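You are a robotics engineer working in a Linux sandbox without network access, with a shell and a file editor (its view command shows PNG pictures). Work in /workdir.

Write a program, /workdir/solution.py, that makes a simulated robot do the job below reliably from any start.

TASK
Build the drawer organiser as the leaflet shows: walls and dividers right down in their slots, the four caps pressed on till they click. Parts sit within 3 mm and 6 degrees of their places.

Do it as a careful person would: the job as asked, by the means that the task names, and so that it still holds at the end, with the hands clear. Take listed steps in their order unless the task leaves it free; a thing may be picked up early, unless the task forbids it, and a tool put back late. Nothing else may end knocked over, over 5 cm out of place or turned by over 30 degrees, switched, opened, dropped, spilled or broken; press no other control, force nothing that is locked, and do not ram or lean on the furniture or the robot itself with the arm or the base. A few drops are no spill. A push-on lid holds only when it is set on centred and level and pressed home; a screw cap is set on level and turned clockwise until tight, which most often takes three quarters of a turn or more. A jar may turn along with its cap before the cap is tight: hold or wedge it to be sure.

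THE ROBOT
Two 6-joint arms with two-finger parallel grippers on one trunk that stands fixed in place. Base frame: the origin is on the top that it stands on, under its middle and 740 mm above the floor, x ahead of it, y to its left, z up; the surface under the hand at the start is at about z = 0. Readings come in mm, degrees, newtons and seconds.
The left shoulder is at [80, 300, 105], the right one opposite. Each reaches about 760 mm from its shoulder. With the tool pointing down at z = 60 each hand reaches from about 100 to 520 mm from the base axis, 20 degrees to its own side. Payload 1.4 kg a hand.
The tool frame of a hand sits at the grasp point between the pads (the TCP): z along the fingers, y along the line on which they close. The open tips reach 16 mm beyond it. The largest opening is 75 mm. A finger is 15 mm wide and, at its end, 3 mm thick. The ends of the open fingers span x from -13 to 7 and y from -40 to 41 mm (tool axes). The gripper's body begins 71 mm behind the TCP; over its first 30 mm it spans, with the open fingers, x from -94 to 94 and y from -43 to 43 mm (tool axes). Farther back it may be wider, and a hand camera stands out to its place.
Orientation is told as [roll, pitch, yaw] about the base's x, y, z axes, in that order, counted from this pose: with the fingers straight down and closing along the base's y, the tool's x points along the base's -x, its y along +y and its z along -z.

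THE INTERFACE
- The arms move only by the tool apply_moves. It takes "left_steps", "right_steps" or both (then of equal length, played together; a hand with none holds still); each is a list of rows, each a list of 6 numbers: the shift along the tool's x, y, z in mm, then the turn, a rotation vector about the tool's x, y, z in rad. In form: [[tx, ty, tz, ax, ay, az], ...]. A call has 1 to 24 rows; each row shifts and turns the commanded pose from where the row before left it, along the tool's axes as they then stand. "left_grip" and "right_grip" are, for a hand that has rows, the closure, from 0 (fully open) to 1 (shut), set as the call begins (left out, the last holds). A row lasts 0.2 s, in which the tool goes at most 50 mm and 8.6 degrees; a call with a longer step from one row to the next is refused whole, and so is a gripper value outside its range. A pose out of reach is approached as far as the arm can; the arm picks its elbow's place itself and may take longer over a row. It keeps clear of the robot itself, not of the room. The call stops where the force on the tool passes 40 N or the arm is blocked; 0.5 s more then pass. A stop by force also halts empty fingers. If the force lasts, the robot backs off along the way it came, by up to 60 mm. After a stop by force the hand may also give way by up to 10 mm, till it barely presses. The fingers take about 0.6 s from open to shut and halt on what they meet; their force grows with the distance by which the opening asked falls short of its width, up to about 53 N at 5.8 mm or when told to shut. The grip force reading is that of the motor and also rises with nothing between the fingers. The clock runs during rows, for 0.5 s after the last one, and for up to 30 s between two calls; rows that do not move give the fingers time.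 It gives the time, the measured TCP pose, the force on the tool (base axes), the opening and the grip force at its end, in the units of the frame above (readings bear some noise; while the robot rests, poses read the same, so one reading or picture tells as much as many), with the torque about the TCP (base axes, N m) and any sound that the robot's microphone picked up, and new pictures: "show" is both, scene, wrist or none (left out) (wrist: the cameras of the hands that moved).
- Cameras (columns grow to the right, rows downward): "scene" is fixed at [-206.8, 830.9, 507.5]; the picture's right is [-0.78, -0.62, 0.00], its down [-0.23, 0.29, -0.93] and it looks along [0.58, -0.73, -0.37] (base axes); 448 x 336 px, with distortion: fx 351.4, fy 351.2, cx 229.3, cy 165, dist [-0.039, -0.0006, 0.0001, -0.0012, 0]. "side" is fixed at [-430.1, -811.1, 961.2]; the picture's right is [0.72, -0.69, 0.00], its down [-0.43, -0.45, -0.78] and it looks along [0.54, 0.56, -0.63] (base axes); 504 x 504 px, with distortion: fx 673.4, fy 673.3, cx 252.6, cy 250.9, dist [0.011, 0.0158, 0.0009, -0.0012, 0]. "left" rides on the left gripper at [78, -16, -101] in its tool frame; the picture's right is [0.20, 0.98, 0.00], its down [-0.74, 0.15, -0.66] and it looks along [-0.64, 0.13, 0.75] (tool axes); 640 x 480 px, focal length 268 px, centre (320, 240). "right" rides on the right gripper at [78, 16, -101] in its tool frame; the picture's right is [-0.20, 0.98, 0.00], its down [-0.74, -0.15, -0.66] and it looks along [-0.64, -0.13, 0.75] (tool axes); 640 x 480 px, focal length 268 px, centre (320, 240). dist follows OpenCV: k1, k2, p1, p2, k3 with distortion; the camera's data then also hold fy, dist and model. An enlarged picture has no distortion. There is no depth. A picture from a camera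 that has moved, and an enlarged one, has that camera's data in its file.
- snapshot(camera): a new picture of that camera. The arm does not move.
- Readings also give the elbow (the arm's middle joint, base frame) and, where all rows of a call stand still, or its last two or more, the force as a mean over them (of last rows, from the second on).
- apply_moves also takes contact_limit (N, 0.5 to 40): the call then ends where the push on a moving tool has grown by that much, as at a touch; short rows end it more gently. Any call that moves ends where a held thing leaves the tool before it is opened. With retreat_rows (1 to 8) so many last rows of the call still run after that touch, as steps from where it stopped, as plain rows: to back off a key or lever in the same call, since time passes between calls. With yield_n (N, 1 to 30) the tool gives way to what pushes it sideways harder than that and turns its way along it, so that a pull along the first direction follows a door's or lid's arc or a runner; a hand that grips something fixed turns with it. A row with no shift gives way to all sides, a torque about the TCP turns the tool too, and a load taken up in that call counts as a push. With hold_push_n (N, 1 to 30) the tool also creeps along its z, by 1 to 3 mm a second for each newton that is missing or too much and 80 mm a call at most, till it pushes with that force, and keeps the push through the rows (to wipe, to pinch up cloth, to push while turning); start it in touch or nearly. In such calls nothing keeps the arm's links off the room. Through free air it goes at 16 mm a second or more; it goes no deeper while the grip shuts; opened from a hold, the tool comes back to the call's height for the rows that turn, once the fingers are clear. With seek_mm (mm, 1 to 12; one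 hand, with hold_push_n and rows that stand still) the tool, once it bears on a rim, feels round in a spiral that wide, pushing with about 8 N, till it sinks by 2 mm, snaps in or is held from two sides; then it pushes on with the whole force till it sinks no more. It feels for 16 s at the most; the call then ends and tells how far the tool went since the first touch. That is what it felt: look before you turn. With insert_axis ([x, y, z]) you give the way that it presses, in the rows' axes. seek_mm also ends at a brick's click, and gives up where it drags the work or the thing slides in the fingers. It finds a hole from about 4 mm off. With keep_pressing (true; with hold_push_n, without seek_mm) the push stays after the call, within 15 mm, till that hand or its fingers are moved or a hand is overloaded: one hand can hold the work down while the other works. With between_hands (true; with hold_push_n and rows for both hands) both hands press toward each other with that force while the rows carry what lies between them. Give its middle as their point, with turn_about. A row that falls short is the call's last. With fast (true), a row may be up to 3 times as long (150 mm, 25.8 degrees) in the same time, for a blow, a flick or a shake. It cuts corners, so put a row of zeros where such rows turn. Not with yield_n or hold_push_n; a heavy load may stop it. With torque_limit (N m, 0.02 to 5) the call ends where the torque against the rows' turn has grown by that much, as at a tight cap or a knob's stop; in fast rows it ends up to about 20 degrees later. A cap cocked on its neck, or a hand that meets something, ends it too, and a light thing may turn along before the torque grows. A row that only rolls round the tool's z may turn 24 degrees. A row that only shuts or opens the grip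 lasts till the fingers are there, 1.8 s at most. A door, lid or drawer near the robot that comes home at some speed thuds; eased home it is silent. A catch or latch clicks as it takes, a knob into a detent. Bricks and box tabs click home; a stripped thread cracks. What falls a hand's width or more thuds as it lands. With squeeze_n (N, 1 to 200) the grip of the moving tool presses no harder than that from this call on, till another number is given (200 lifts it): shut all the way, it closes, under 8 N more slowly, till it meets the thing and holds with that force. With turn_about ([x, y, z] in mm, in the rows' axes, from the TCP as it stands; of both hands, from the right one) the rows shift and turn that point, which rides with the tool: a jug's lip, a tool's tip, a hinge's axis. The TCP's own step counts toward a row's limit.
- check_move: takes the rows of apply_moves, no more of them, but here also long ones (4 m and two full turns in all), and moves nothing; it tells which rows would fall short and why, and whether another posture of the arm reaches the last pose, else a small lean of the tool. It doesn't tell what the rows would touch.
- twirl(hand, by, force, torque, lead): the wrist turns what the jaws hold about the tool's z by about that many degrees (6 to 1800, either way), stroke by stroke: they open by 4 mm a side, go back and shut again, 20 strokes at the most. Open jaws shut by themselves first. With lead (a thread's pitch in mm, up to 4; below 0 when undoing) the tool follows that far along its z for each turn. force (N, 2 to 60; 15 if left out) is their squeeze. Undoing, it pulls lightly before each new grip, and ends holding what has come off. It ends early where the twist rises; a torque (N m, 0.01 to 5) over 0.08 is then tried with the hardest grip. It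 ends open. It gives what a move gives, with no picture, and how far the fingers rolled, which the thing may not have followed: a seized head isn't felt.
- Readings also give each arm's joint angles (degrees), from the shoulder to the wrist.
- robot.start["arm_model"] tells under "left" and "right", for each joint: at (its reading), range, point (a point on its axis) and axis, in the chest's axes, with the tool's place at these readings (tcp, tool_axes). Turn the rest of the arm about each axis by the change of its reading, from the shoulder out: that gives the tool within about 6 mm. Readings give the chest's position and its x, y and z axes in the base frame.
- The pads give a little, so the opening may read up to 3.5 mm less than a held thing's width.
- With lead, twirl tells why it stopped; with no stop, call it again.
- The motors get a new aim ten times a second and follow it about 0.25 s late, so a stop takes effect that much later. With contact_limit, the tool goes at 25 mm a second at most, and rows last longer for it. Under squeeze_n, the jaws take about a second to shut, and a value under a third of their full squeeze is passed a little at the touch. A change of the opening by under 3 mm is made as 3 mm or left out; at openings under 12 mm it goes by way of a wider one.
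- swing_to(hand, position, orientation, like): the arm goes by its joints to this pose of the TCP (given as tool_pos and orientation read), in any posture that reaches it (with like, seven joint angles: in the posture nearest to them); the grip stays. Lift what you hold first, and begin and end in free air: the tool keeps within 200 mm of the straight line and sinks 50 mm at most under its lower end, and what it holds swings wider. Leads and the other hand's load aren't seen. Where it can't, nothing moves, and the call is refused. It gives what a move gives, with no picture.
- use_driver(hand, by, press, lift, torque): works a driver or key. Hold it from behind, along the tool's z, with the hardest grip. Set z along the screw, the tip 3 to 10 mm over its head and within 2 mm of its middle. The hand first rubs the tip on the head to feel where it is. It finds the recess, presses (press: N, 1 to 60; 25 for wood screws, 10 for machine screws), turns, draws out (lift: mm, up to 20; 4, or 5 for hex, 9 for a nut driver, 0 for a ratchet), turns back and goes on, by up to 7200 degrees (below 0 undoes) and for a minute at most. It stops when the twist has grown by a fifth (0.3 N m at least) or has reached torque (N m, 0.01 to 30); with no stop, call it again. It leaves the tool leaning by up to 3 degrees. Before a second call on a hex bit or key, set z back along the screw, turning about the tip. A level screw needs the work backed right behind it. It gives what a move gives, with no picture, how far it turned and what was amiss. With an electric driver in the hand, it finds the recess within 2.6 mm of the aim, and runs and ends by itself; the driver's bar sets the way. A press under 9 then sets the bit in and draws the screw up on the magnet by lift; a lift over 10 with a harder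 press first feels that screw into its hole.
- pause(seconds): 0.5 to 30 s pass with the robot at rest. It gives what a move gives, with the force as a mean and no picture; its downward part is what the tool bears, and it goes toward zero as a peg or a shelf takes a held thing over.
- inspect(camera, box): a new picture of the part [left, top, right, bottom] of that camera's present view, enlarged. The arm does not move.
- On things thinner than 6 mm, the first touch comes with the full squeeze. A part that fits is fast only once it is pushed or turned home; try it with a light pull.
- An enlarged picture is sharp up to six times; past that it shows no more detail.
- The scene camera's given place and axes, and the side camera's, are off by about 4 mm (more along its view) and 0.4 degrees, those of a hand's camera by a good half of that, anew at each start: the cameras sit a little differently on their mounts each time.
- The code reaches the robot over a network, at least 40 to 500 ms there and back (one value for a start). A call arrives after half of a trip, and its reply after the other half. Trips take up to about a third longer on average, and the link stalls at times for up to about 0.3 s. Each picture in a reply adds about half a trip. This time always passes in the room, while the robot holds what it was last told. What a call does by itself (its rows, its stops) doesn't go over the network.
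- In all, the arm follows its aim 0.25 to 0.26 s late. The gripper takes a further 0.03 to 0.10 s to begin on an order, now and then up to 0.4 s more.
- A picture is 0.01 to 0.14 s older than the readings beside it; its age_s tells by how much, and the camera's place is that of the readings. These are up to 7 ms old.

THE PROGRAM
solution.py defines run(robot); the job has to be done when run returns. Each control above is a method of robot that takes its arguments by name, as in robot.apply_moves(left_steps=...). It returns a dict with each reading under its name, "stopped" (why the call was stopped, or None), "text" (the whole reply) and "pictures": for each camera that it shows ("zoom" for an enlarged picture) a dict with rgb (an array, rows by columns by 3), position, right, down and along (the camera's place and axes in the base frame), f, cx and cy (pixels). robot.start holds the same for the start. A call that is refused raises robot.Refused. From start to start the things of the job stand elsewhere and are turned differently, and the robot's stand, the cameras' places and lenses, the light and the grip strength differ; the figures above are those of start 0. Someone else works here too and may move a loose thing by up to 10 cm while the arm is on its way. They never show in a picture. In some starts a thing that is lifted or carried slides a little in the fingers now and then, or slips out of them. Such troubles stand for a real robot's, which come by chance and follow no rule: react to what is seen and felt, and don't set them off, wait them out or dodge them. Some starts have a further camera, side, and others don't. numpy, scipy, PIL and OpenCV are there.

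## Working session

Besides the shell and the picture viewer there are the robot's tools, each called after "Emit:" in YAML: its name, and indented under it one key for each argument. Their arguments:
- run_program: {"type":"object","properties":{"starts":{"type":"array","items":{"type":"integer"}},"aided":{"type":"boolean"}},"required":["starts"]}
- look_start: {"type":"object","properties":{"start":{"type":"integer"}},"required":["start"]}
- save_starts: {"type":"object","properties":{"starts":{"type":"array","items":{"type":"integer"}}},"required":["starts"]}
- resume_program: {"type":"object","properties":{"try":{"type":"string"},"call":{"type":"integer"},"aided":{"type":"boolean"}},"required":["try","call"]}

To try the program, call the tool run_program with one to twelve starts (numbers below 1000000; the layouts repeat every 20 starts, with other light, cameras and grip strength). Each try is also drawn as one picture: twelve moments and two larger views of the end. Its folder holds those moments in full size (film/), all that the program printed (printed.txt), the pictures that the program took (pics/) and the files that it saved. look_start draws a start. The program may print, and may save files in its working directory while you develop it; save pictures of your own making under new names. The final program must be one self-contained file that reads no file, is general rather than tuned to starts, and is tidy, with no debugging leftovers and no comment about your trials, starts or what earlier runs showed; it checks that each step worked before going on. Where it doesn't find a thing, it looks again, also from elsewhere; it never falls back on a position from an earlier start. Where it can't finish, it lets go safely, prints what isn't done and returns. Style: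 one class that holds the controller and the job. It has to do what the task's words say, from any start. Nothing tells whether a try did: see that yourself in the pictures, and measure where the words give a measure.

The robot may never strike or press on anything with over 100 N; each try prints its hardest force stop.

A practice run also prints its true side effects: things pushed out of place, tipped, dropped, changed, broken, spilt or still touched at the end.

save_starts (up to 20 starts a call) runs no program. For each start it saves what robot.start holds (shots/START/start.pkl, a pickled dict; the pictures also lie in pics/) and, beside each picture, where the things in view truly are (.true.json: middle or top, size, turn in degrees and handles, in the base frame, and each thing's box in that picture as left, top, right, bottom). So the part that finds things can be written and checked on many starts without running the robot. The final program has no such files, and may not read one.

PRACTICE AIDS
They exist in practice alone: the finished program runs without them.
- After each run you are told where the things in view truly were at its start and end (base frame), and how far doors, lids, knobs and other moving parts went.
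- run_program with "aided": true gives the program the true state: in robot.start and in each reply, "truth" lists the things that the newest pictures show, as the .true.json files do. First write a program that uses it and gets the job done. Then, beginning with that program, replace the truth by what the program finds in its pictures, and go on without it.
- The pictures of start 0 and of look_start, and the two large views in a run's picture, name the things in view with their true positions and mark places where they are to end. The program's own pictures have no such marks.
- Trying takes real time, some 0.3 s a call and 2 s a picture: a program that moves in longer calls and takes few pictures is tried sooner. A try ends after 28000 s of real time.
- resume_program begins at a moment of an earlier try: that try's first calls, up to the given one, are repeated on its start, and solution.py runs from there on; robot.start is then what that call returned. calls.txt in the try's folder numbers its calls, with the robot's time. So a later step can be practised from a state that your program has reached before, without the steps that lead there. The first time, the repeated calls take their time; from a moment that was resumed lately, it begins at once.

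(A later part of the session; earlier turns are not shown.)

View /workdir/dev/m.png

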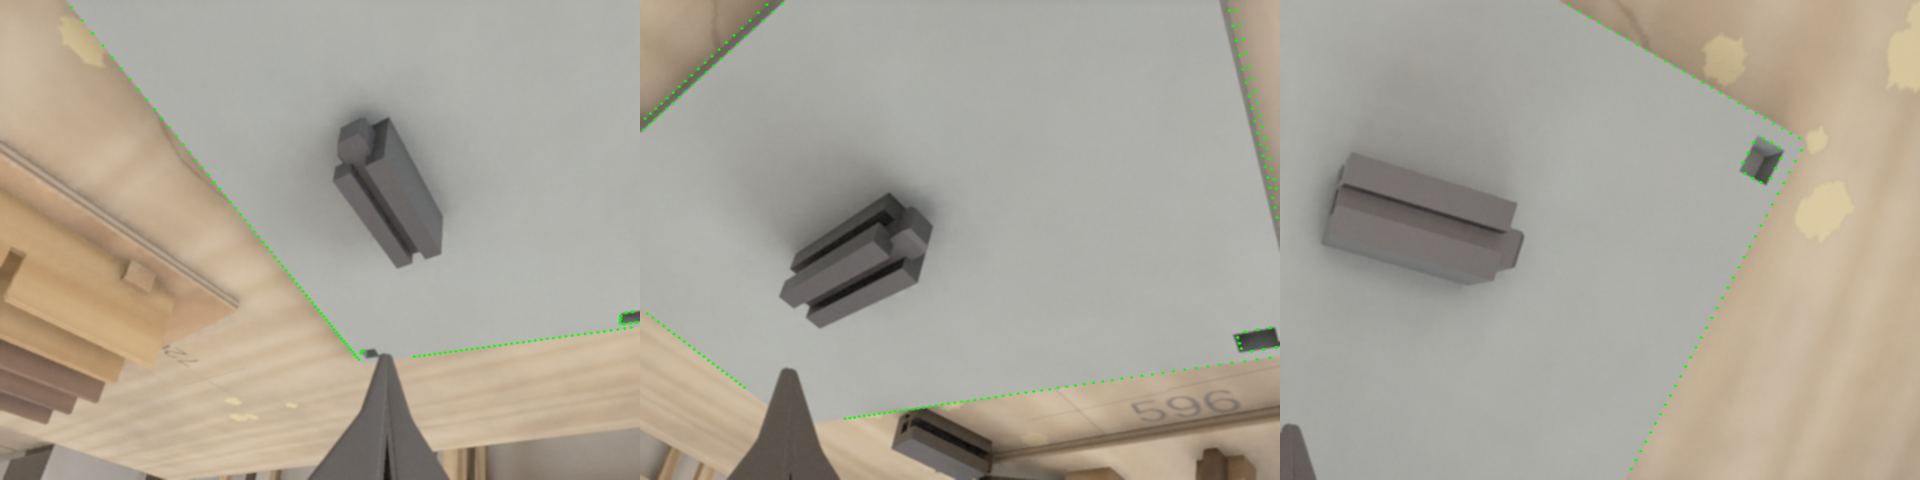

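```bash
cd /workdir; ls -la solution.py dev/final_054.py; cmp solution.py dev/final_054.py && echo same; ls dev; wc -l dev/src/*
```

```text
-rw-r--r-- 1 agent agent 128966 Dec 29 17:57 dev/final_054.py
-rw-r--r-- 1 agent agent 128966 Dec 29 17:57 solution.py
same
base0.py
build.sh
cal1.pkl
cal1.py
cal2.py
cal3.pkl
cal3.py
cal4.py
capf2.pkl
capf2.py
capf3.pkl
capf3.py
capfeat.pkl
capfeat.py
capidx.pkl
caplab.pkl
caplab.py
capone.py
capre.pkl
capre.py
capset.py
capshow.py
capshow2.py
capshow3.py
ck.py
d4.py
d5.py
dbg.py
devkit.py
drops.py
ed.py
end_048.png
end_052.png
endviews.py
endviews2.py
ev.py
ev2.py
ev3.py
ev4.py
ex1.py
ex1run.py
ex2run.py
ex3.py
ex4.py
ex5.py
ex6.py
ex7.py
feas.py
final_039.py
final_048.py
final_052.py
final_054.py
fl.sh
inject.py
inject2.py
ins.py
kin.py
lagf.py
last.py
lim.py
lint.py
m.png
m2.png
main.py
mkres.sh
mock.py
mockall.sh
mon.sh
mont.png
mont.py
mont2.py
mont_a.png
off.py
p399.pkl
p399.py
pk.py
plot.py
postidx.pkl
postset.py
q.py
res.py
rs.sh
src
src_036
src_037
src_038
src_041
src_043
src_046
src_048
src_051
src_052
src_053
strip.py
summ.py
surv.py
sy.py
t.py
t2.py
t3.py
top.py
vis.py
   159 dev/src/a_geometry.py
   199 dev/src/b_shapes.py
   243 dev/src/c_vision.py
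   225 dev/src/c_z_find.py
   193 dev/src/d_grasps.py
   163 dev/src/e_state.py
   199 dev/src/f_motion.py
   346 dev/src/g_look.py
   143 dev/src/h_plan.py
    69 dev/src/i_insert.py
   573 dev/src/j_job.py
  2512 total
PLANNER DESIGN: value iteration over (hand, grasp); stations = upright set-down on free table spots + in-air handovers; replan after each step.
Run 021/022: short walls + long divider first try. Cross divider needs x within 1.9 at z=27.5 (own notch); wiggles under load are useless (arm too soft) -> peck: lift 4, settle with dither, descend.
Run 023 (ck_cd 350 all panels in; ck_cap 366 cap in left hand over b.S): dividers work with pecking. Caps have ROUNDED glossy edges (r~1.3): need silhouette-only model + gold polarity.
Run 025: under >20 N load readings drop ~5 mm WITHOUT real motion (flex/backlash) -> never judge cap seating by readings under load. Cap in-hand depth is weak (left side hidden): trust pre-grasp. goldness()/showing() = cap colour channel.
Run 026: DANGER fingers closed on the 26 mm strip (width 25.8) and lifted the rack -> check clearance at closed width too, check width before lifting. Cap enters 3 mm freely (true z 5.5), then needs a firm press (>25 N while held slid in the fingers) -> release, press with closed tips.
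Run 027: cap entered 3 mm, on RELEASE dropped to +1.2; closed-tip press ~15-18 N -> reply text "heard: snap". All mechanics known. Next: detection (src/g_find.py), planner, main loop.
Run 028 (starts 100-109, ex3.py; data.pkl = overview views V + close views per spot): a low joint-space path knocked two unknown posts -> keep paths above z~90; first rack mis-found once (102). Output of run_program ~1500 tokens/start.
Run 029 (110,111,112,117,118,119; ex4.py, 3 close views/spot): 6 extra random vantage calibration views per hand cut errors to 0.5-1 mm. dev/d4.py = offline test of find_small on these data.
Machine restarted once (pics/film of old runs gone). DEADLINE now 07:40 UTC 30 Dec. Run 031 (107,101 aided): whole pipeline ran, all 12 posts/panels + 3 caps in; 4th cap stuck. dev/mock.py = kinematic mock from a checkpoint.
Run 032: 'blocked' stop at ~12deg joint lag (=30-33 N at far reach); hold_push gives 12 N sideways (avoid). Fast ramp overshoots the block. Cap in-hand fit on goldness alone gives false 15deg slides (pale top face) -> add creases + real image; use OTHER hand as witness camera. Real time ~1.6 s/call.
Run 034 (resume 031_start101@458): witness + creased cap model -> 4 caps first try. Resume replay is SLOW (20 min for 458 calls) - prefer fresh runs. dev/sy.py RUN [from to] [-v] = condensed say.txt; mkres.sh RUN CK builds a resume.
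Replaced drag by nudge (side push with shut tips); dev/top.py CK = top view of a checkpoint's world.
```

```bash
cd /workdir/dev; cat src/g_look.py
```

```text
    # -----------------------------------------------------------------------------------------
    # Looking

    def camera(self, hand):
        return self.tool(hand) @ self.mount(hand)

    def view(self, hand, points=None):
        """A picture from this hand, enlarged round the points if they fill little of it."""
        camera = self.camera(hand)
        half = 320
        if points is not None:
            pixels, depth = project(Record(pose=camera, focal=268, centre=np.array([320, 240])), points)
            sharpest = max(56, 19000 / depth.min())
            low, high = np.clip([pixels.min(0), pixels.max(0)], 0, [640, 480])
            half = 4 * int(np.ceil(max(sharpest, *((high - low) / [2, 1.5] + 8)) / 4))
        if half < 260:
            size = np.array([half, half * 3 // 4])
            middle = np.clip(np.int32((low + high) / 2), size, [640, 480] - size)
            box = np.r_[middle - size, middle + size].tolist()
            picture = self.robot.inspect(camera=hand, box=box)["pictures"]["zoom"]
        else:
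            picture = self.robot.snapshot(camera=hand)["pictures"][hand]
        view = make_view(picture, camera, hand, self.arms[hand].opening, self.arms[hand].tint)
        arms = np.vstack([self.body(hand)[:14], self.body(OTHER[hand], True)])
        mask_out(view, arms, np.inf if points is None else depth.max() - 14)
        return view

    def outlooks(self, hand, spots, slants, distances):
        """Random joint angles from which the camera looks at the spots, so many degrees from
        straight down; with each, the way to the camera and how many of the spots are hidden."""
        def spin(axis, low, high):
            return turn(axis, self.random.uniform(low, high, 4000))

        target = spots.mean(0)
        cameras = (shift(*target) @ spin("z", -180, 180) @ spin("y", *slants)
                   @ shift(z=self.random.uniform(*distances, 4000)) @ spin("z", -180, 180)
                   @ DOWN @ spin("x", -32, -12) @ spin("y", -25, 25))
        tools = cameras @ inverse(self.mount(hand))
        keep, spheres = (self.leeway(hand, tools) > 8) & (tools[:, 2, 2] < -.35), self.bulk(hand, 0)
        keep &= carry(tools, -TCP[None])[:, 0, 0] > 100
        keep[keep] = clearance(self.room(), tools[keep], spheres) > 22
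        keep[keep] = clearance(make_room([]), tools[keep], spheres, enough=200) > CLUTTER + 22
        eyes = cameras[keep, None, :3, 3]
        unseen = hidden(self.room(*self.near(target, 25)), eyes, spots)
        if self.arms[OTHER[hand]].part:
            other = self.body(OTHER[hand])
            unseen |= behind_spheres(self.body(OTHER[hand], True), eyes, spots)
            swept = np.vstack([other, other - [0, 0, 70, 0]])
            crowded = sphere_gaps(swept[::2], tools[keep], spheres[::2]) < 35
            unseen = unseen + 99 * crowded[:, None]
        return self.joints_for(hand, tools[keep]), eyes[:, 0] - target, unseen.sum(1)

    def go_to_see(self, hand, target, others=(), hurry=1, distance=160):
        """Takes the hand to a clear view of target, from another side than the other views."""
        spots = target + [(0, 0, 14), (9, 9, 0), (9, -9, 0), (-9, 9, 0), (-9, -9, 0)]
        joints, ways, cost = self.outlooks(hand, spots, (10, 55), (distance, distance + 140))
        cost = cost + norm(ways) / 100 + hurry * norm(joints - self.arms[hand].joints) / 120
        for view in others:
            way = view.pose[:3, 3] - target
            cost += 10 * np.maximum(ways @ way / norm(way) / norm(ways) - .6, 0)
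        return any(self.travel(hand, joints[index], 0) for index in np.argsort(cost)[:3])

    def witness(self, hand):
        """Takes the other hand to where it sees the held part across this hand's line of sight."""
        part, tool = self.arms[hand].part, self.tool(hand)
        feet = FEET[part.kind]
        spots = carry(tool @ part.hold, np.vstack([feet, feet + [0, 0, 5], part.shape.middle]))
        joints, ways, cost = self.outlooks(OTHER[hand], spots, (40, 80), (160, 520))
        sight = self.camera(hand)[:3, 3] - spots.mean(0)
        cost = (cost + norm(ways) / 200 + 6 * (ways @ sight / norm(sight) / norm(ways)) ** 2
                - 1.5 * np.abs(ways @ tool[:3, 1]) / norm(ways))
        say("witness", np.sort(cost)[:1], ways[np.argsort(cost)[:1]])
        return any(cost[index] < 50 and self.travel(OTHER[hand], joints[index], 0)
                   for index in np.argsort(cost)[:3])

    def near(self, point, distance):
        return [part for part in self.parts if part.state == "loose"
                and norm(middle_of(part.shape, part.pose) - point) < distance]

    def look_at(self, target, radius, earlier=(), count=3):
        """Close views of a ball round target from several sides."""
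        views = []
        for hand in sorted(SIDE, key=lambda hand: -target[1] * SIDE[hand]) * 2:
            while (len(views) < count and not self.arms[hand].part
                   and self.go_to_see(hand, target, [*earlier, *views], 1, 130 + radius)):
                views.append(self.view(hand, target + radius * COMPASS))
        return views

    def blockers(self, part=None):
        """The (shape, pose) pairs that can hide a part."""
        return [(self.assembly, self.bottom()), *self.racks,
                *((other.shape, other.pose) for other in self.parts
                  if other.state == "loose" and other is not part)]

    def follow_bottom(self, hand, just_seen=False):
        """Calibrates by a new view from this hand, looking wider and wider for a bottom that was
        moved; returns the view, or None."""
        before, view = self.doubt.copy(), self.view(hand)
        for distance, degrees in ((0, 0) if just_seen else (1, .4), (5, 2), (20, 6), (50, 15)):
            self.unsettle(distance, degrees)
            start = self.state[-3:].copy()  # dev
            if self.calibrate([view]):
                say("plate", hand, distance, self.state[-3:] - start)
                shot(self, [view], [(self.assembly, self.bottom())] + self.in_hands(), "plate")
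                return view
            self.doubt = before.copy()
        say("NO PLATE", hand)
        shot(self, [view], [(self.assembly, self.bottom())] + self.in_hands(), "noplate")
        return None

    def over_bottom(self, point):
        return (np.abs(carry(inverse(self.bottom()), point[None])[0, :2]) < [150, 115]).all()

    # -----------------------------------------------------------------------------------------
    # Finding things

    def get_bearings(self):
        """Finds the bottom, and from views of it each arm's errors and each camera's tint."""
        self.fixtures, found = [(UNSEEN, EYE)], False
        for hand, arm in self.arms.items():
            tints, views = [], []
            for index in range(20):
                if len(views) == 11:
                    break
                if found and index >= len(CALIBRATION_POSES):
                    target = self.bottom()[:3, 3] + self.random.uniform(-1, 1, 3) * [60, 60, 0]
                    arrived = self.go_to_see(hand, target, views[-1:], -2 * (index % 2))
                else:
                    joints = CALIBRATION_POSES[index % len(CALIBRATION_POSES)]
                    arrived = self.travel(hand, joints * MIRROR[hand], 0)
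                if not arrived:
                    continue
                view = self.view(hand)
                tints.append(table_colours(view))
                rough = None if found else self.spot_bottom(view)
                if rough is not None:
                    self.place_bottom(hand, rough)
                if (found or rough is not None) and self.calibrate([view]):
                    found = True
                    views.append(view)
            if len(views) < 4:
                raise RuntimeError("the bottom was not found")
            arm.tint = np.median(np.vstack(tints[:len(CALIBRATION_POSES)]), 0)

    def look_round(self, jitter=0):
        return [self.view(hand) for hand, joints in product(SIDE, OVERVIEW_POSES)
                if not self.arms[hand].part
                and self.travel(hand, joints * MIRROR[hand] + self.random.uniform(-1, 1, 6) * jitter, 0)]

    def find_racks(self, views):
        """Finds the racks with their panels, and the leaflet; returns whether the racks are sure."""
        pieces, fits = [(SHAPES["bottom"], self.bottom())], {}
        for index in (1, 0, 1, 0):
            if index not in fits:
                fit = find_rack(views, *RACKS[index], make_room(pieces), self.random)
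                say("rack", float(fit.quality), fit.pose[:3, 3])
                if fit.quality > .45:
                    fits[index] = fit
                    pieces.append((block_shape([(-120, -110, 0), (120, 110, 60)]), fit.pose))
        if len(fits) < 2:
            return False
        for index, (rack, load) in enumerate(RACKS):
            self.racks.append((rack, fits[index].pose))
            self.parts += [make_part(kind, fits[index].pose @ T) for kind, T in load]
        leaflet = find_leaflet(views, self.random)
        self.fixtures = [] if leaflet is None else [(STAND, leaflet)]
        return True

    def in_rack(self, part):
        """Whether the part is a panel that stands between a rack's holders."""
        return part.state == "loose" and any(
            kind == part.kind and (np.abs((inverse(T @ slot) @ part.pose)[:3, 3]) < [40, 8, 5]).all()
            for (_, T), (_, load) in zip(self.racks, RACKS) for kind, slot in load)

    def follow_racks(self, views):
        """Finds a rack anew that has been moved, and with it what lies on it."""
        for index, (rack, T) in enumerate(self.racks):
            low, high = rack.solids[0]
            middle, half = (low + high) / 2, (high - low) / 2
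            riders = [part for part in self.parts if part.state == "loose"
                      and (np.abs(middle_of(part.shape, inverse(T) @ part.pose) - middle) < half)[:2].all()]
            slots = [(SHAPES[kind], slot) for kind, slot in RACKS[index][1]
                     if any(apart(part.shape, part.pose, T @ slot @ ALIKE[kind]).min() < 12
                            for part in riders if part.kind == kind)]
            shape = joined([(rack, EYE), *slots])
            still = locate(views, shape, T, doubts(3, 3, 1.5, .3, .3, 1))
            if still.count > 300 and still.quality < .4:
                fit = locate(views, shape, T, doubts(20, 20, .5, .1, .1, 6))
                say("rack again", float(still.quality), float(fit.quality), fit.count, fit.pose[:3, 3] - T[:3, 3])
                if fit.quality > max(.45, still.quality + .2):
                    self.racks[index] = rack, fit.pose
                    for part in riders:
                        part.pose = fit.pose @ inverse(T) @ part.pose
            else: say("rack still", float(still.quality), still.count)

    def examine(self, part, T, quick=False):
        """The best fit of a part near the pose T, from up to three rounds of views, or None."""
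        kind, shape, earlier, best = part.kind, part.shape, [], None
        for _ in range(3):
            views = self.look_at(middle_of(shape, T), shape.radius + 20, earlier)
            if not views:
                break
            if part.failures:
                self.follow_racks(views)
            others = self.blockers(part)
            fit = (find_small(views, kind, middle_of(shape, T), others, self.random) if kind in SMALL
                   else find_panel(views, kind, [T], others, self.random))
            fit.sure = fit.quality > (.68 if kind in SMALL else .55) and fit.margin > 20
            say("examine", kind, middle_of(shape, fit.pose), "q", float(fit.quality), "mg", float(fit.margin), "col", float(fit.colour), "tilt", float(np.degrees(np.arccos(fit.pose[2, 2]))))
            shot(self, views, [(shape, fit.pose)], "examine", T, others)
            if fit.colour < .5:
                break
            if best is None or (fit.sure, fit.quality) > (best.sure, best.quality):
                best, T = fit, fit.pose
            if fit.sure or quick:
                break
            earlier = views
        return best if best and best.quality > (.3 if kind == "cap" else .45) else None

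    def find_lost(self, kind, views):
        """Finds the lost parts of this kind in views of the whole table."""
        shape, lost, doubtful = SHAPES[kind], self.all_of(kind, "lost"), []

        def claimed(T, gap):
            known = self.all_of(kind, "loose", "placed")
            room = make_room([(shape, self.whereabouts(part)) for part in known])
            return gaps_at(room, middle_of(shape, T[None]))[0] < gap

        def add(fit):
            if lost and not claimed(fit.pose, 2):
                part = lost.pop(0)
                part.state, part.pose, part.sure = "loose", fit.pose, fit.sure

        for part in lost:
            part.sought = True
        if kind in SMALL:
            guesses = [shift(*spot - shape.middle) for spot in find_spots(views, kind, self.room())]
        else:
            seats = [self.bottom() @ place @ shift(z=z)
                     for _, place in self.open_places([kind]) for z in (0, 30)]
            fit = find_panel(views, kind, [lost[0].pose, *seats], self.blockers(), self.random)
            say("panel", kind, middle_of(shape, fit.pose), float(fit.quality), float(fit.colour))
            shot(self, views, [(shape, fit.pose)], "panel", lost[0].pose, self.blockers())
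            guesses = [fit.pose]
        for T in guesses:
            if lost and not claimed(T, 9 if kind in SMALL else 0):
                fit = self.examine(lost[0], T, kind == "cap")
                if fit and (fit.sure or kind == "cap" and fit.colour > .7):
                    add(fit)
                elif fit:
                    doubtful.append(fit)
        for fit in sorted(doubtful, key=lambda fit: -fit.quality):
            add(fit)

    def all_of(self, kind, *states):
        return [part for part in self.parts if part.kind == kind and part.state in states]

    def whereabouts(self, part):
        for hand, arm in self.arms.items():
            if arm.part is part:
                return self.tool(hand) @ part.hold
        return self.bottom() @ part.place if part.state == "placed" else part.pose

    def survey(self):
        """Finds the racks, the leaflet, the posts and the caps."""
        for jitter in (0, 6, 10):
            views = self.look_round(jitter)
            if self.find_racks(views):
                break
        else:
            raise RuntimeError("the racks were not found")
        for kind in SMALL:
            self.parts += [make_part(kind, self.bottom(), "lost") for _ in PLACES[kind]]
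            self.find_lost(kind, views)

    def sight(self, hand, part):
        """Corrects a part's pose from the hand that is about to grip it; returns whether it shows."""
        shape, T = part.shape, self.whereabouts(part)
        views, others = [self.view(hand, carry(T, shape.points))], self.blockers(part)
        if part.state == "held":
            views.append(of_held(self.view(OTHER[hand], carry(T, shape.points))))
            spread = doubts(1.5, 1.5, 1.5, 1, 1, 1)
        elif part.kind in SMALL:
            spread = doubts(1.5, 1.5, .7, 1.5, 1.5, 2)
        else:
            spread = doubts(2, 2, .4, .7, .2, .5, T)
        fit = locate(views, shape, T, spread, others)
        say("sight", part.kind, hand, "q", float(fit.quality), fit.count, deg(untwist(fit.pose @ inverse(T), carry(T, shape.middle[None])[0])))
        shot(self, views, [(shape, fit.pose)], "sight", T, others)
        seen = fit.quality > .5 and fit.count > 15
        part.pose = fit.pose if seen else T
        return seen

    def check_hold(self, hand, witnessed):
        """Corrects the held part's pose in the hand, allowing for it having slid between the pads
        and for a cap being the other way up; returns whether that pose is sure."""
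        part, hands = self.arms[hand].part, [hand, OTHER[hand]][:1 + witnessed]
        views = [self.view(each, carry(self.whereabouts(part), part.shape.points)) for each in hands]
        if witnessed and self.over_bottom(self.whereabouts(part)[:3, 3]):
            self.calibrate(views[1:])
        views[0] = of_held(views[0])
        views[0].pose, tool, others = self.camera(hand), self.tool(hand), self.blockers()
        T, small = tool @ part.hold, part.kind in SMALL
        if witnessed:
            spread = doubts(1, .7, 1, .6, 2 if small else .5, .6, tool)
        else:
            spread = doubts(.6, .6, .5, .6, 2 if small else .4, .6, tool) / (1 + 2 * part.checked)
        fit = firm = refine(views, part.shape, T, spread, others, (10, 8, 6, 4, 3, 2, 2))
        for scale in (1, 3.5):
            spread = doubts(4 * scale, .4, 4 * scale, .3, 6 * scale, .3, tool)
            slid = locate(views, part.shape, fit.pose, spread, others)
            if (slid.quality > fit.quality + (.03 if witnessed else .08)
                    and apart(part.shape, slid.pose, fit.pose) > 1
                    and gaps_at(make_room([(part.shape, slid.pose)]), carry(tool, PAD)).min() < 2):
                fit = slid
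            if fit.quality > .6:
                break
        say("hold", len(views), float(firm.quality), float(slid.quality), fit.count, "mv", float(apart(part.shape, slid.pose, firm.pose)), "SLID" * int(fit is not firm), deg(untwist(inverse(tool) @ fit.pose @ inverse(part.hold), part.hold[:3, 3])))
        shot(self, views, [(part.shape, fit.pose)], "hold", T, others)
        if fit.quality <= .45:
            return False
        part.hold, part.checked = inverse(tool) @ fit.pose, True
        if part.kind == "cap":
            holds = part.hold @ ways_round(part.shape, (0,))
            as_thought, over = (judge(views, "cap", tool @ hold, others).evidence for hold in holds)
            say("way up", float(as_thought - over))
            if over > as_thought + 10:
                say("FLIPPED")
                part.hold = holds[1]
                return False
        return witnessed or fit is firm

    def check_seat(self, part, views):
        """The fit of a placed part, which may stand too high in its slot."""
        seat = self.bottom() @ part.place
        others = [(SHAPES["bottom"], self.bottom())] + [
            (other.shape, self.whereabouts(other)) for other in self.parts
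            if other is not part and other.state != "lost"]
        pitch = 3 if part.kind in SMALL else .4
        firm = refine(views, part.shape, seat, doubts(.7, .7, 1, 1, pitch, .4, seat), others, (4, 3, 2, 2))
        high = locate(views, part.shape, shift(z=4) @ seat, doubts(1, 1, 6, 1, pitch + 2, .5, seat), others)
        fit = high if high.quality > firm.quality + .12 else firm
        fit.heights = (carry(inverse(seat) @ fit.pose, FEET[part.kind]) - FEET[part.kind])[:, 2]
        say("seat", part.kind, float(firm.quality), float(high.quality), fit.count, fit.heights)
        return fit
```

```bash
cd /workdir/dev; cat src/b_shapes.py src/c_z_find.py
```

```text
# ---------------------------------------------------------------------------------------------
# Shapes: edges to match in pictures, and boxes that hide things and must not be hit

def square(half_x, half_y, z, x=0, y=0):
    return [(x + a * half_x, y + b * half_y, z) for a, b in ((1, 1), (-1, 1), (-1, -1), (1, -1))]


def loft(*loops):
    """The edges of closed loops and of the bars that join each loop to the next."""
    rims = [(loop[i - 1], loop[i]) for loop in loops for i in range(len(loop))]
    return rims + [bar for a, b in zip(loops, loops[1:]) for bar in zip(a, b)]


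def make_shape(edges, boxes, spacing, solids=None, normals=None, ridges=0):
    """solids are fewer boxes, for collisions. The edges of a rounded shape have normals and show
    only in its outline, but for the last few, the ridges, which show between two faces."""
    points, directions, owners = [], [], []
    for index, (a, b) in enumerate(np.array(edges, float)):
        length = norm(b - a)
        if length > 2.5:
            count = max(2, round(length / spacing))
            points.append(a + np.outer((np.arange(count) + .75) / (count + .5), b - a))
            directions.append(np.tile((b - a) / length, (count, 1)))
            owners += [index] * count
    boxes = np.array(boxes, float)
    normals = np.zeros((len(edges), 3)) if normals is None else np.array(normals)
    low, high = boxes[:, 0].min(0), boxes[:, 1].max(0)
    return Record(edges=np.array(edges, float), points=np.vstack(points), boxes=boxes,
                  directions=np.vstack(directions), owners=np.array(owners), normals=normals[owners],
                  ridges=np.array(owners) >= len(edges) - ridges,
                  middle=(low + high) / 2, radius=norm(high - low) / 2, sight=None,
                  solids=boxes if solids is None else np.array(solids, float))


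def bottom_shape():
    edges = loft(square(135, 100, 0), square(135, 100, 12))
    for x, y, _ in square(123, 88, 0):
        edges += loft(square(6.3, 6.3, 12, x, y)) * 2
    return make_shape(edges, [[(-135, -100, 0), (135, 100, 12)]], 4)


def post_shape():
    """Grooves face +x and +y; z = 0 is the shoulder over the peg."""
    g = 3.3
    outline = [(-12, -12), (12, -12), (12, -g), (6, -g), (6, g), (12, g),
               (12, 12), (g, 12), (g, 6), (-g, 6), (-g, 12), (-12, 12)]
    edges = (loft(*([(x, y, z) for x, y in outline] for z in (0, 55))) + loft(square(4.2, 4.2, 55))
             + loft(square(6, 6, 0), square(6, 6, -7.5), square(4.5, 4.5, -9)))
    return make_shape(edges, [[(-12, -12, 0), (12, -g, 55)], [(-12, -12, 0), (-g, 12, 55)],
                              [(g, g, 0), (12, 12, 55)], [(-6, -6, -7.5), (6, 6, 55)],
                              [(-4.5, -4.5, -9), (4.5, 4.5, 0)]], 2.5,
                      [[(-12, -12, 0), (12, 12, 55)], [(-6, -6, -9), (6, 6, 0)]])


def peg_edges():
    return loft(square(4, 4, 0), square(4, 4, -6.5), square(3.1, 3.1, -8))


def cap_shape(ridges, r=1.4):
    edges = peg_edges()
    normals = [np.zeros(3)] * len(edges)
    core = np.array(loft(square(12 - r, 12 - r, r), square(12 - r, 12 - r, 9 - r)))
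    for angle, (a, b) in product(np.radians([9, 33, 57, 81] + [45] * ridges), core):
        first, second = (np.sign(a - [0, 0, 4.5]) * np.eye(3))[a == b]
        normals.append(np.cos(angle) * first + np.sin(angle) * second)
        edges.append((a + (r - .15) * normals[-1], b + (r - .15) * normals[-1]))
    return make_shape(edges, [[(-11.4, -11.4, .6), (11.4, 11.4, 8.4)], [(-4, -4, -6.5), (4, 4, 1)],
                              [(-3.1, -3.1, -8), (3.1, 3.1, 0)]], 3,
                      [[(-12, -12, 0), (12, 12, 9)], [(-4, -4, -8), (4, 4, 0)]], normals, 12 * ridges)


def panel_shape(length, foot, top_notches=(), low_notches=()):
    """A 6 mm board along x with eased edges; its lower half is foot long."""
    def notch(x, z, way):
        return [(x + a * way, z - b * way) for a, b in
                ((4.9, 0), (3.4, 1.5), (3.4, 27.5), (-3.4, 27.5), (-3.4, 1.5), (-4.9, 0))]

    def half(end, notches):
        stops = [-end, *(x + side for x in notches for side in (-3.4, 3.4)), end]
        return zip(stops[::2], stops[1::2])

    face, end = 2.88, [(foot / 2 - 1.5, 0), (foot / 2, 1.5)]
    end += [(foot / 2, 27.5), (length / 2, 27.5)] * (length > foot) + [(length / 2, 55)]
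    outline = ([p for x in low_notches for p in notch(x, 0, -1)] + end
               + [p for x in top_notches[::-1] for p in notch(x, 55, 1)]
               + [(-x, z) for x, z in end[::-1]])
    boxes = ([[(a, -face, 0), (b, face, 28)] for a, b in half(foot / 2, low_notches)]
             + [[(a, -face, 27.5), (b, face, 55)] for a, b in half(length / 2, top_notches)])
    return make_shape(loft(*([(x, y, z) for x, z in outline] for y in (-face, face))), boxes, 4,
                      [[(-length / 2, -3, 0), (length / 2, 3, 55)]])


def joined(pieces):
    """One shape from (shape, pose) pairs that are square to each other."""
    edges = np.vstack([carry(T, shape.edges) for shape, T in pieces if not shape.normals.any()])
    boxes = np.vstack([np.sort(carry(T, shape.boxes), 1) for shape, T in pieces])
    solids = np.vstack([np.sort(carry(T, shape.solids), 1) for shape, T in pieces])
    return make_shape(edges, boxes, 4, solids)


def block_shape(*boxes):
    edges = [edge for (a, b, c), (d, e, f) in boxes for edge in loft(
        *(square((d - a) / 2, (e - b) / 2, z, (a + d) / 2, (b + e) / 2) for z in (c, f)))]
    return make_shape(edges, boxes, 5)


def rack_shape(half_width, front, back, rows, holders, strips=()):
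    """A board with pairs of holders for rows of panels, and strips for posts and caps."""
    return block_shape([(-half_width, front, 0), (half_width, back, 9)],
                       *([(x - 8, y + side - 3.5, 9), (x + 8, y + side + 3.5, 21)]
                         for x in (-holders, holders) for y in rows for side in (-7, 7)),
                       *([(-112, y - 13, 9), (112, y + 13, 18)] for y in strips))


def middle_of(shape, T):
    return carry(T, shape.middle[None])[..., 0, :]


def corners_of(box):
    return np.array(list(product(*box.T)))


def blocked(origins, targets, boxes):
    """Whether one of the boxes lies between each origin and its target."""
    way = targets - origins
    scale = 1 / np.where(np.abs(way) < 1e-9, 1e-9, way)[..., None, :]
    a = (boxes[:, 0] + .1 - origins[..., None, :]) * scale
    b = (boxes[:, 1] - .1 - origins[..., None, :]) * scale
    enter, leave = np.minimum(a, b).max(-1), np.maximum(a, b).min(-1)
    return ((enter < leave) & (enter < 1) & (leave > 0)).any(-1)


def in_sight(shape, index, eyes):
    """Whether these edge points show from the eyes, given in the shape's frame."""
    rays = shape.points[index] - eyes
    facing, along = ((rays * axis[index]).sum(-1) / norm(rays) for axis in (shape.normals, shape.directions))
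    free = ~blocked(eyes, eyes + rays * (2 if shape.normals.any() else 1), shape.boxes)
    return (np.abs(along) < .97) & np.where(shape.ridges[index], facing < -.8 * np.abs(1 - along ** 2) ** .5,
                                            free & (np.abs(facing) < .21))


def sphere_points(count):
    z = 1 - (2 * np.arange(count) + 1) / count
    angle = np.arange(count) * np.pi * (3 - 5 ** .5)
    return np.c_[np.sqrt(1 - z * z) * np.cos(angle), np.sqrt(1 - z * z) * np.sin(angle), z]


COMPASS = sphere_points(300)


def sight_table(shape):
    """A thinned set of the shape's edge points, and which of them show from each COMPASS way."""
    if shape.sight is None:
        pick = np.random.default_rng(0).permutation(len(shape.points))[:440 if shape.normals.any() else 240]
        eyes = shape.middle + COMPASS * max(250, 2 * shape.radius)
        shows = in_sight(shape, pick, eyes[:, None])
        shape.sight = np.float32(shape.points[pick]), np.float32(shape.directions[pick]), shows
    return shape.sight


BAYS = (-70.2, -16, 45.8)
SHAPES = {"bottom": bottom_shape(), "post": post_shape(), "cap": cap_shape(True),
          "long wall": panel_shape(233, 233, BAYS), "short wall": panel_shape(163, 163, (0,)),
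          "long divider": panel_shape(252, 239, BAYS),
          "cross divider": panel_shape(182, 169, (), (0,))}
OUTLINES = {**SHAPES, "cap": cap_shape(False)}
PEG = make_shape(peg_edges(), SHAPES["cap"].boxes, 1)

# The two racks, each with the panels that it is loaded with.
RACKS = [(rack_shape(132, -78, 211, (-46, 0, 46), 102, (111, 176)),
          [(kind, shift(0, y, 9.3)) for kind, y in zip(2 * ["long wall"] + ["long divider"], (-46, 0, 46))]),
         (rack_shape(114, -119, 119, (-96, -48, 0, 48, 96), 57),
          [(kind, shift(0, y, 9.3)) for kind, y in zip(2 * ["short wall"] + 3 * ["cross divider"],
                                                       (96, 48, 0, -48, -96))])]

# The leaflet's leaning face, and the stand as a whole; both from the middle of its foot.
SHEET = make_shape(loft([(x, y * .4695, y * .883) for x, y, _ in square(212.5, 152.5, 0, 0, 152.5)]),
                   [[(-212, 0, 0), (212, 1, 1)]], 8)
STAND = block_shape(*([(-215, y * .4695 - 3, 0), (215, 200, y * .883 + 10)] for y in range(0, 305, 12)))

# Each kind's places in the bottom's frame, and the turns that leave it as it is.
CORNERS = [shift(x, y, 12) @ turn("z", 180 + 90 * i) for i, (x, y, _) in enumerate(square(123, 88, 0))]
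PLACES = {"post": CORNERS,
          "long wall": [shift(0, y, 12) for y in (-88, 88)],
          "short wall": [shift(x, 0, 12) @ turn("z", 90) for x in (-123, 123)],
          "long divider": [shift(0, 0, 12)],
          "cross divider": [shift(x, 0, 12) @ turn("z", 90) for x in BAYS],
          "cap": [shift(z=55) @ corner for corner in CORNERS]}
ALIKE = {kind: turn("z", np.arange(0, 360, step)) for kind, step in (
    ("post", 360), ("long wall", 360), ("short wall", 180), ("long divider", 360),
    ("cross divider", 180), ("cap", 90))}
SMALL = ("post", "cap")
STEPS = (("post",), ("long wall", "short wall"), ("long divider",), ("cross divider",), ("cap",))

# The heights over its seat at which a part has to find a mouth, and its lowest points.
MOUTHS = {"post": (9,), "cap": (8,), **{kind: (55, 27.5) for kind in PLACES if kind not in SMALL}}
FEET = {kind: np.array([(0, 0, -MOUTHS[kind][0])] if kind in SMALL else
                       [(x, 0, 0) for x in SHAPES[kind].solids[0, :, 0]]) for kind in PLACES}


# ---------------------------------------------------------------------------------------------
# Finding things

TABLE = np.array([(130, -620), (680, 620)])


def on_table(count, random):
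    """Random upright poses all over the table."""
    return shift(*random.uniform(*TABLE, (count, 2)).T) @ turn("z", random.uniform(-180, 180, count))


def in_batches(score, poses, *arguments):
    return np.concatenate([score(poses[i:i + 4000], *arguments) for i in range(0, len(poses), 4000)])


def panel_colour(view):
    """Where the view shows wood that is darker and warmer than the table's."""
    bright, blue, _ = np.moveaxis(chroma(view) - view.tint, 2, 0)
    return (blue < -.13) | ((bright < -.45) & (blue < .1))


def find_rack(views, rack, load, room, random):
    """The fit of a loaded rack, wherever the room is free."""
    shape = joined([(rack, EYE)] + [(SHAPES[kind], T) for kind, T in load])
    tops = shape.points[shape.points[:, 2] > 60]
    tops = tops[random.choice(len(tops), 50)] - [0, 0, 4]
    layers = [soften(view, panel_colour(view), 3) for view in views]
    poses = on_table(120000, random)
    poses = poses[clearance(room, poses, np.array([(0, 0, 30, 50)]), False) > 0]
    colour = in_batches(lambda poses: cover(views, layers, tops, poses), poses)
    poses, _ = climb(lambda poses, slack: support(views, shape, poses, slack),
                     poses[np.argsort(-colour)[:4000]], shape.middle, doubts(12, 12, 0, 0, 0, 3), 6, 24, 40)
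    moves = np.array([shift(x, y) @ turn("z", yaw) for x, y, yaw in product(
        (-30, 0, 30), (-94, -47, 0, 47, 94), (0, 180))])
    poses, _ = climb(lambda poses, slack: support(views, shape, poses, slack), poses[0] @ moves,
                     shape.middle, doubts(8, 2, 0, 0, 0, .5, poses[0]), 4, 30, 30)
    # Walls are yellower than dividers, which tells which way round the second rack stands.
    tones = [soften(view, .5 + (chroma(view) - view.tint)[..., 2], 1) for view in views]
    first, last = (cover(views, tones, np.linspace((-70, 0, 50), (70, 0, 50), 20), poses[:1] @ T)[0]
                   for _, T in (load[0], load[-1]))
    flip = turn("z", 180 * (first < last and load[0][0] == "short wall"))
    return refine(views, shape, poses[0] @ flip, doubts(2, 2, .5, .2, .2, .5))


def find_leaflet(views, random):
    """The pose of the leaflet's stand, or None."""
    def paper(view):
        bright, blue, _ = np.moveaxis(chroma(view) - view.tint, 2, 0)
        return cv2.blur(np.float32((blue > .17) & (bright > -.12)), (9, 9)) > .25

    layers = [soften(view, paper(view), 4) for view in views]
    middle = SHEET.points.mean(0)
    inside, outside = (middle + (SHEET.points[::3] - middle) * scale for scale in (.92, 1.1))

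    def score(poses, _=0):
        return cover(views, layers, inside, poses) - cover(views, layers, outside, poses)

    poses = shift(60) @ on_table(20000, random)
    poses, scores = climb(score, poses[np.argsort(-in_batches(score, poses))[:20]], middle,
                          doubts(25, 25, 0, 0, 0, 8), 0)
    if scores[0] > .1:
        return locate(views, SHEET, poses[0], doubts(15, 5, .5, .2, .2, 2, poses[0])).pose
    return None


def own_colour(view, kind):
    """Where the view shows this kind's colour."""
    if kind not in SMALL:
        return panel_colour(view)
    if kind == "cap":
        return goldness(view) > .6
    bright, blue, _ = np.moveaxis(chroma(view) - view.tint, 2, 0)
    return (bright < -.4) & (blue - .4 * bright > .36) & (blue > -.12)


def find_spots(views, kind, room):
    """Where the views agree on this kind's colour outside the room's solids; best first."""
    heights = (8, 16, 26, 38, 50) if kind == "post" else (5, 12, 18, 24)
    grid = np.float32(np.stack(np.meshgrid(*(np.arange(*ends, 5) for ends in TABLE.T), heights), -1))
    points = grid.reshape(-1, 3)
    votes, voters = np.zeros((2, len(points)))
    for view in views:
        layer = cv2.blur(np.float32(own_colour(view, kind)), (5, 5))
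        free = look_up(view, view.free, points)
        votes, voters = votes + free * look_up(view, layer, points), voters + free
    index = np.flatnonzero((votes > 1.2) & (votes > .3 * voters))
    index = index[gaps_at(room, points[index]) > 0]
    points, voters = points[index], voters[index]
    for view in views:
        voters -= hidden(room, view.pose[None, :3, 3], points) * look_up(view, view.free, points)
    share = np.minimum(votes[index], voters) / (voters + .5)
    spots = []
    while len(points) and len(spots) < 12:
        near = norm(points[:, None] - points) < 12 if len(points) < 3000 else np.eye(len(points), dtype=bool)
        best = (near @ (share ** 4)).argmax()
        if share[near[best]].max() < .5:
            break
        spots.append(np.average(points[near[best]], 0, share[near[best]] ** 4))
        keep = norm(points - spots[-1]) > (30 if kind == "post" else 20)
        points, share = points[keep], share[keep]
    return spots


def likeness(views, kind, room):
    """A score for poses of a post or cap outside the room's solids, from its edges and its colour."""
    shape, shown = OUTLINES[kind], [showing(view, kind) for view in views]
    layers = [soften(view, own_colour(view, kind), view.focal / 150) for view in views]
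    low, high = shape.solids[0]
    body = np.array(list(product(*np.linspace(low + 1.5, high - 1.5, 3).T)) + [(0, 0, -5)] * 3)
    core = np.append((low + high) / 2, 0)[None]

    def score(poses, slack):
        sunk = (np.maximum(-3 - carry(poses, body)[..., 2].min(1), 0)
                - 8 * clearance(room, poses, core, False, 0))
        return (support(shown, shape, poses, slack) / (1 + sunk / 5)
                * np.maximum(cover(views, layers, body, poses) - .3, .01))
    return score


def mean_pose(poses, middle):
    centre = carry(poses[0], middle[None])[0]
    return twist(untwist(poses @ inverse(poses[0]), centre).mean(0), centre) @ poses[0]


def decide(views, kind, poses, ways, others):
    """The best fit from these poses. Its margin tells how much more speaks for it than for the
    part lying there any of these other ways round."""
    best = max((judge(views, kind, T, others) for T in poses), key=lambda fit: fit.evidence)
    fits = sorted([best] + [judge(views, kind, best.pose @ way, others) for way in ways],
                  key=lambda fit: -fit.evidence)
    fits[0].margin = fits[0].evidence - fits[1].evidence
    return fits[0]


def ways_round(shape, yaws):
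    body = shape.solids[0].mean(0)
    return np.array([shift(*body) @ turn("x", over) @ turn("z", yaw) @ shift(*-body)
                     for over, yaw in product((0, 180), yaws)])


def find_small(views, kind, centre, others, random):
    """The fit of a post or cap that lies anyhow near centre."""
    shape, count = SHAPES[kind], 5000
    faces = np.array([EYE, turn("x", 90), turn("x", 90), turn("x", 180)])[random.integers(4, size=count)]
    turns = np.vstack([turn("z", random.uniform(0, 360, count)) @ faces
                       @ turn("z", 90 * random.integers(4, size=count)),
                       pose(Rotation.random(count, random_state=random).as_matrix())])
    middles = centre + random.normal(size=(2 * count, 3)) * (10 if kind == "post" else 4)
    poses = pose(position=middles) @ turns @ shift(*-shape.middle)
    score, ways = likeness(views, kind, make_room(others)), ways_round(shape, (0, 90, 180, 270))
    poses, _ = climb(score, poses, shape.middle, doubts(4, 4, 4, 12, 12, 12), 5, 60, 40, 3)
    poses, _ = climb(score, poses, shape.middle, doubts(2, 2, 2, 6, 6, 6), 2.5, 12, 60, 4)
    poses, _ = climb(score, (poses[:4, None] @ ways).reshape(-1, 4, 4), shape.middle,
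                     doubts(2, 2, 2, 3, 3, 3), 2, 32, 40, 5)
    fit = decide(views, kind, poses[:3], ways[1:] if kind == "post" else ways[4:5], others)
    fit.colour = score(fit.pose[None], 1e3)[0] + .3
    if kind == "cap":
        fit.pose = fit_each(views, shape, fit.pose, others).pose
    return fit


def find_panel(views, kind, guesses, others, random):
    """The fit of a panel that lies anyhow, most likely at or below one of the guessed poses."""
    shape, room, count = SHAPES[kind], make_room(others), 80000
    layers = []
    for view in views:
        layer = np.float32(panel_colour(view))
        for solid, T in ((solid, T) for other, T in others for solid in other.solids):
            corners = carry(T, corners_of(solid))
            pixels, depths = project(view, corners)
            if corners[:, 2].max() > 50 and depths.min() > 30:
                cv2.fillPoly(layer, [cv2.convexHull(np.int32(pixels))], .55)
        layers.append(soften(view, layer, view.focal / 100))
    low, high = shape.solids[0]
    face = np.array(list(product(np.linspace(low[0] + 8, high[0] - 8, 8), [0], (7, 27.5, 48))))

    def colour(poses):
        gap = clearance(room, poses, np.c_[face, np.full(len(face), 2)], False, 1)
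        sunk = np.maximum(-2 - carry(poses, face)[..., 2].min(1), 0)
        return np.maximum(cover(views, layers, face, poses) - .2, .01) / (1 + sunk / 5) / (1.3 - .3 * gap)

    def score(poses, slack):
        return support(views, shape, poses, slack) * colour(poses) ** .5

    middles = np.c_[random.uniform(*TABLE, (count, 2)), 3 + random.exponential(18, count)]
    middles[::2, :2] = middle_of(shape, guesses[0])[:2] + random.normal(size=(count // 2, 2)) * 60
    rolls = random.choice([-90, 90], count) + random.normal(size=count) * random.choice([4, 15, 60], count)
    poses = (pose(position=middles) @ turn("z", random.uniform(0, 360, count))
             @ turn("y", random.normal(size=count) * random.choice([2, 10], count))
             @ turn("x", rolls) @ shift(*-shape.middle))
    poses = poses[np.argsort(-in_batches(colour, poses))[:3000]]
    nearby = [T @ twist(random.normal(size=(400, 6)) @ doubts(15, 4, 8, 5, 3, 2).T) for T in guesses]
    poses, _ = climb(score, np.vstack([poses, guesses, *nearby]), shape.middle,
                     doubts(9, 9, 6, 5, 5, 4), 7, 40, 50, 4)
    ways = ways_round(shape, (0, 180) if len(ALIKE[kind]) == 1 else (0,))
    poses, _ = climb(score, (poses[:8, None] @ ways).reshape(-1, 4, 4), shape.middle,
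                     doubts(4, 4, 3, 2, 2, 1.5), 3, 16, 60, 6)
    fit = decide(views, kind, poses[:3], ways[1:], others)
    fit.colour = colour(fit.pose[None])[0] + .3
    return fit


def peg_evidence(view, T, others):
    """How much it speaks for a cap's pose that the peg's edges show wherever they should."""
    fit = refine([view], PEG, T, doubts(1.5, 1.5, 1.5, 4, 4, 4), others, (8, 6, 4, 3, 2))
    return min(fit.count, 80) * (min(fit.quality, .7) - .35)


def fit_each(views, shape, T, others):
    """Fits the pose to all views, and then to each, since they may disagree a little."""
    T = refine(views, shape, T, doubts(1.5, 1.5, 1.5, 2, 2, 2), others, (8, 5, 3)).pose
    fits = [refine([view], shape, T, doubts(1, 1, 1, .5, .5, .5), others, (6, 4, 2, 2)) for view in views]
    hits, count = sum(fit.quality * fit.count for fit in fits), sum(fit.count for fit in fits)
    poses = np.array([fit.pose for fit in fits if fit.count * len(fits) >= count / 4])
    return Record(pose=mean_pose(poses, shape.middle), each=fits, quality=hits / max(count, 1),
                  count=count, evidence=hits - .3 * count)


def judge(views, kind, T, others):
    fit = fit_each([showing(view, kind) for view in views], OUTLINES[kind], T, others)
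    if kind == "cap":
        fit.evidence += sum(peg_evidence(view, each.pose, others) for view, each in zip(views, fit.each))
    return fit
```

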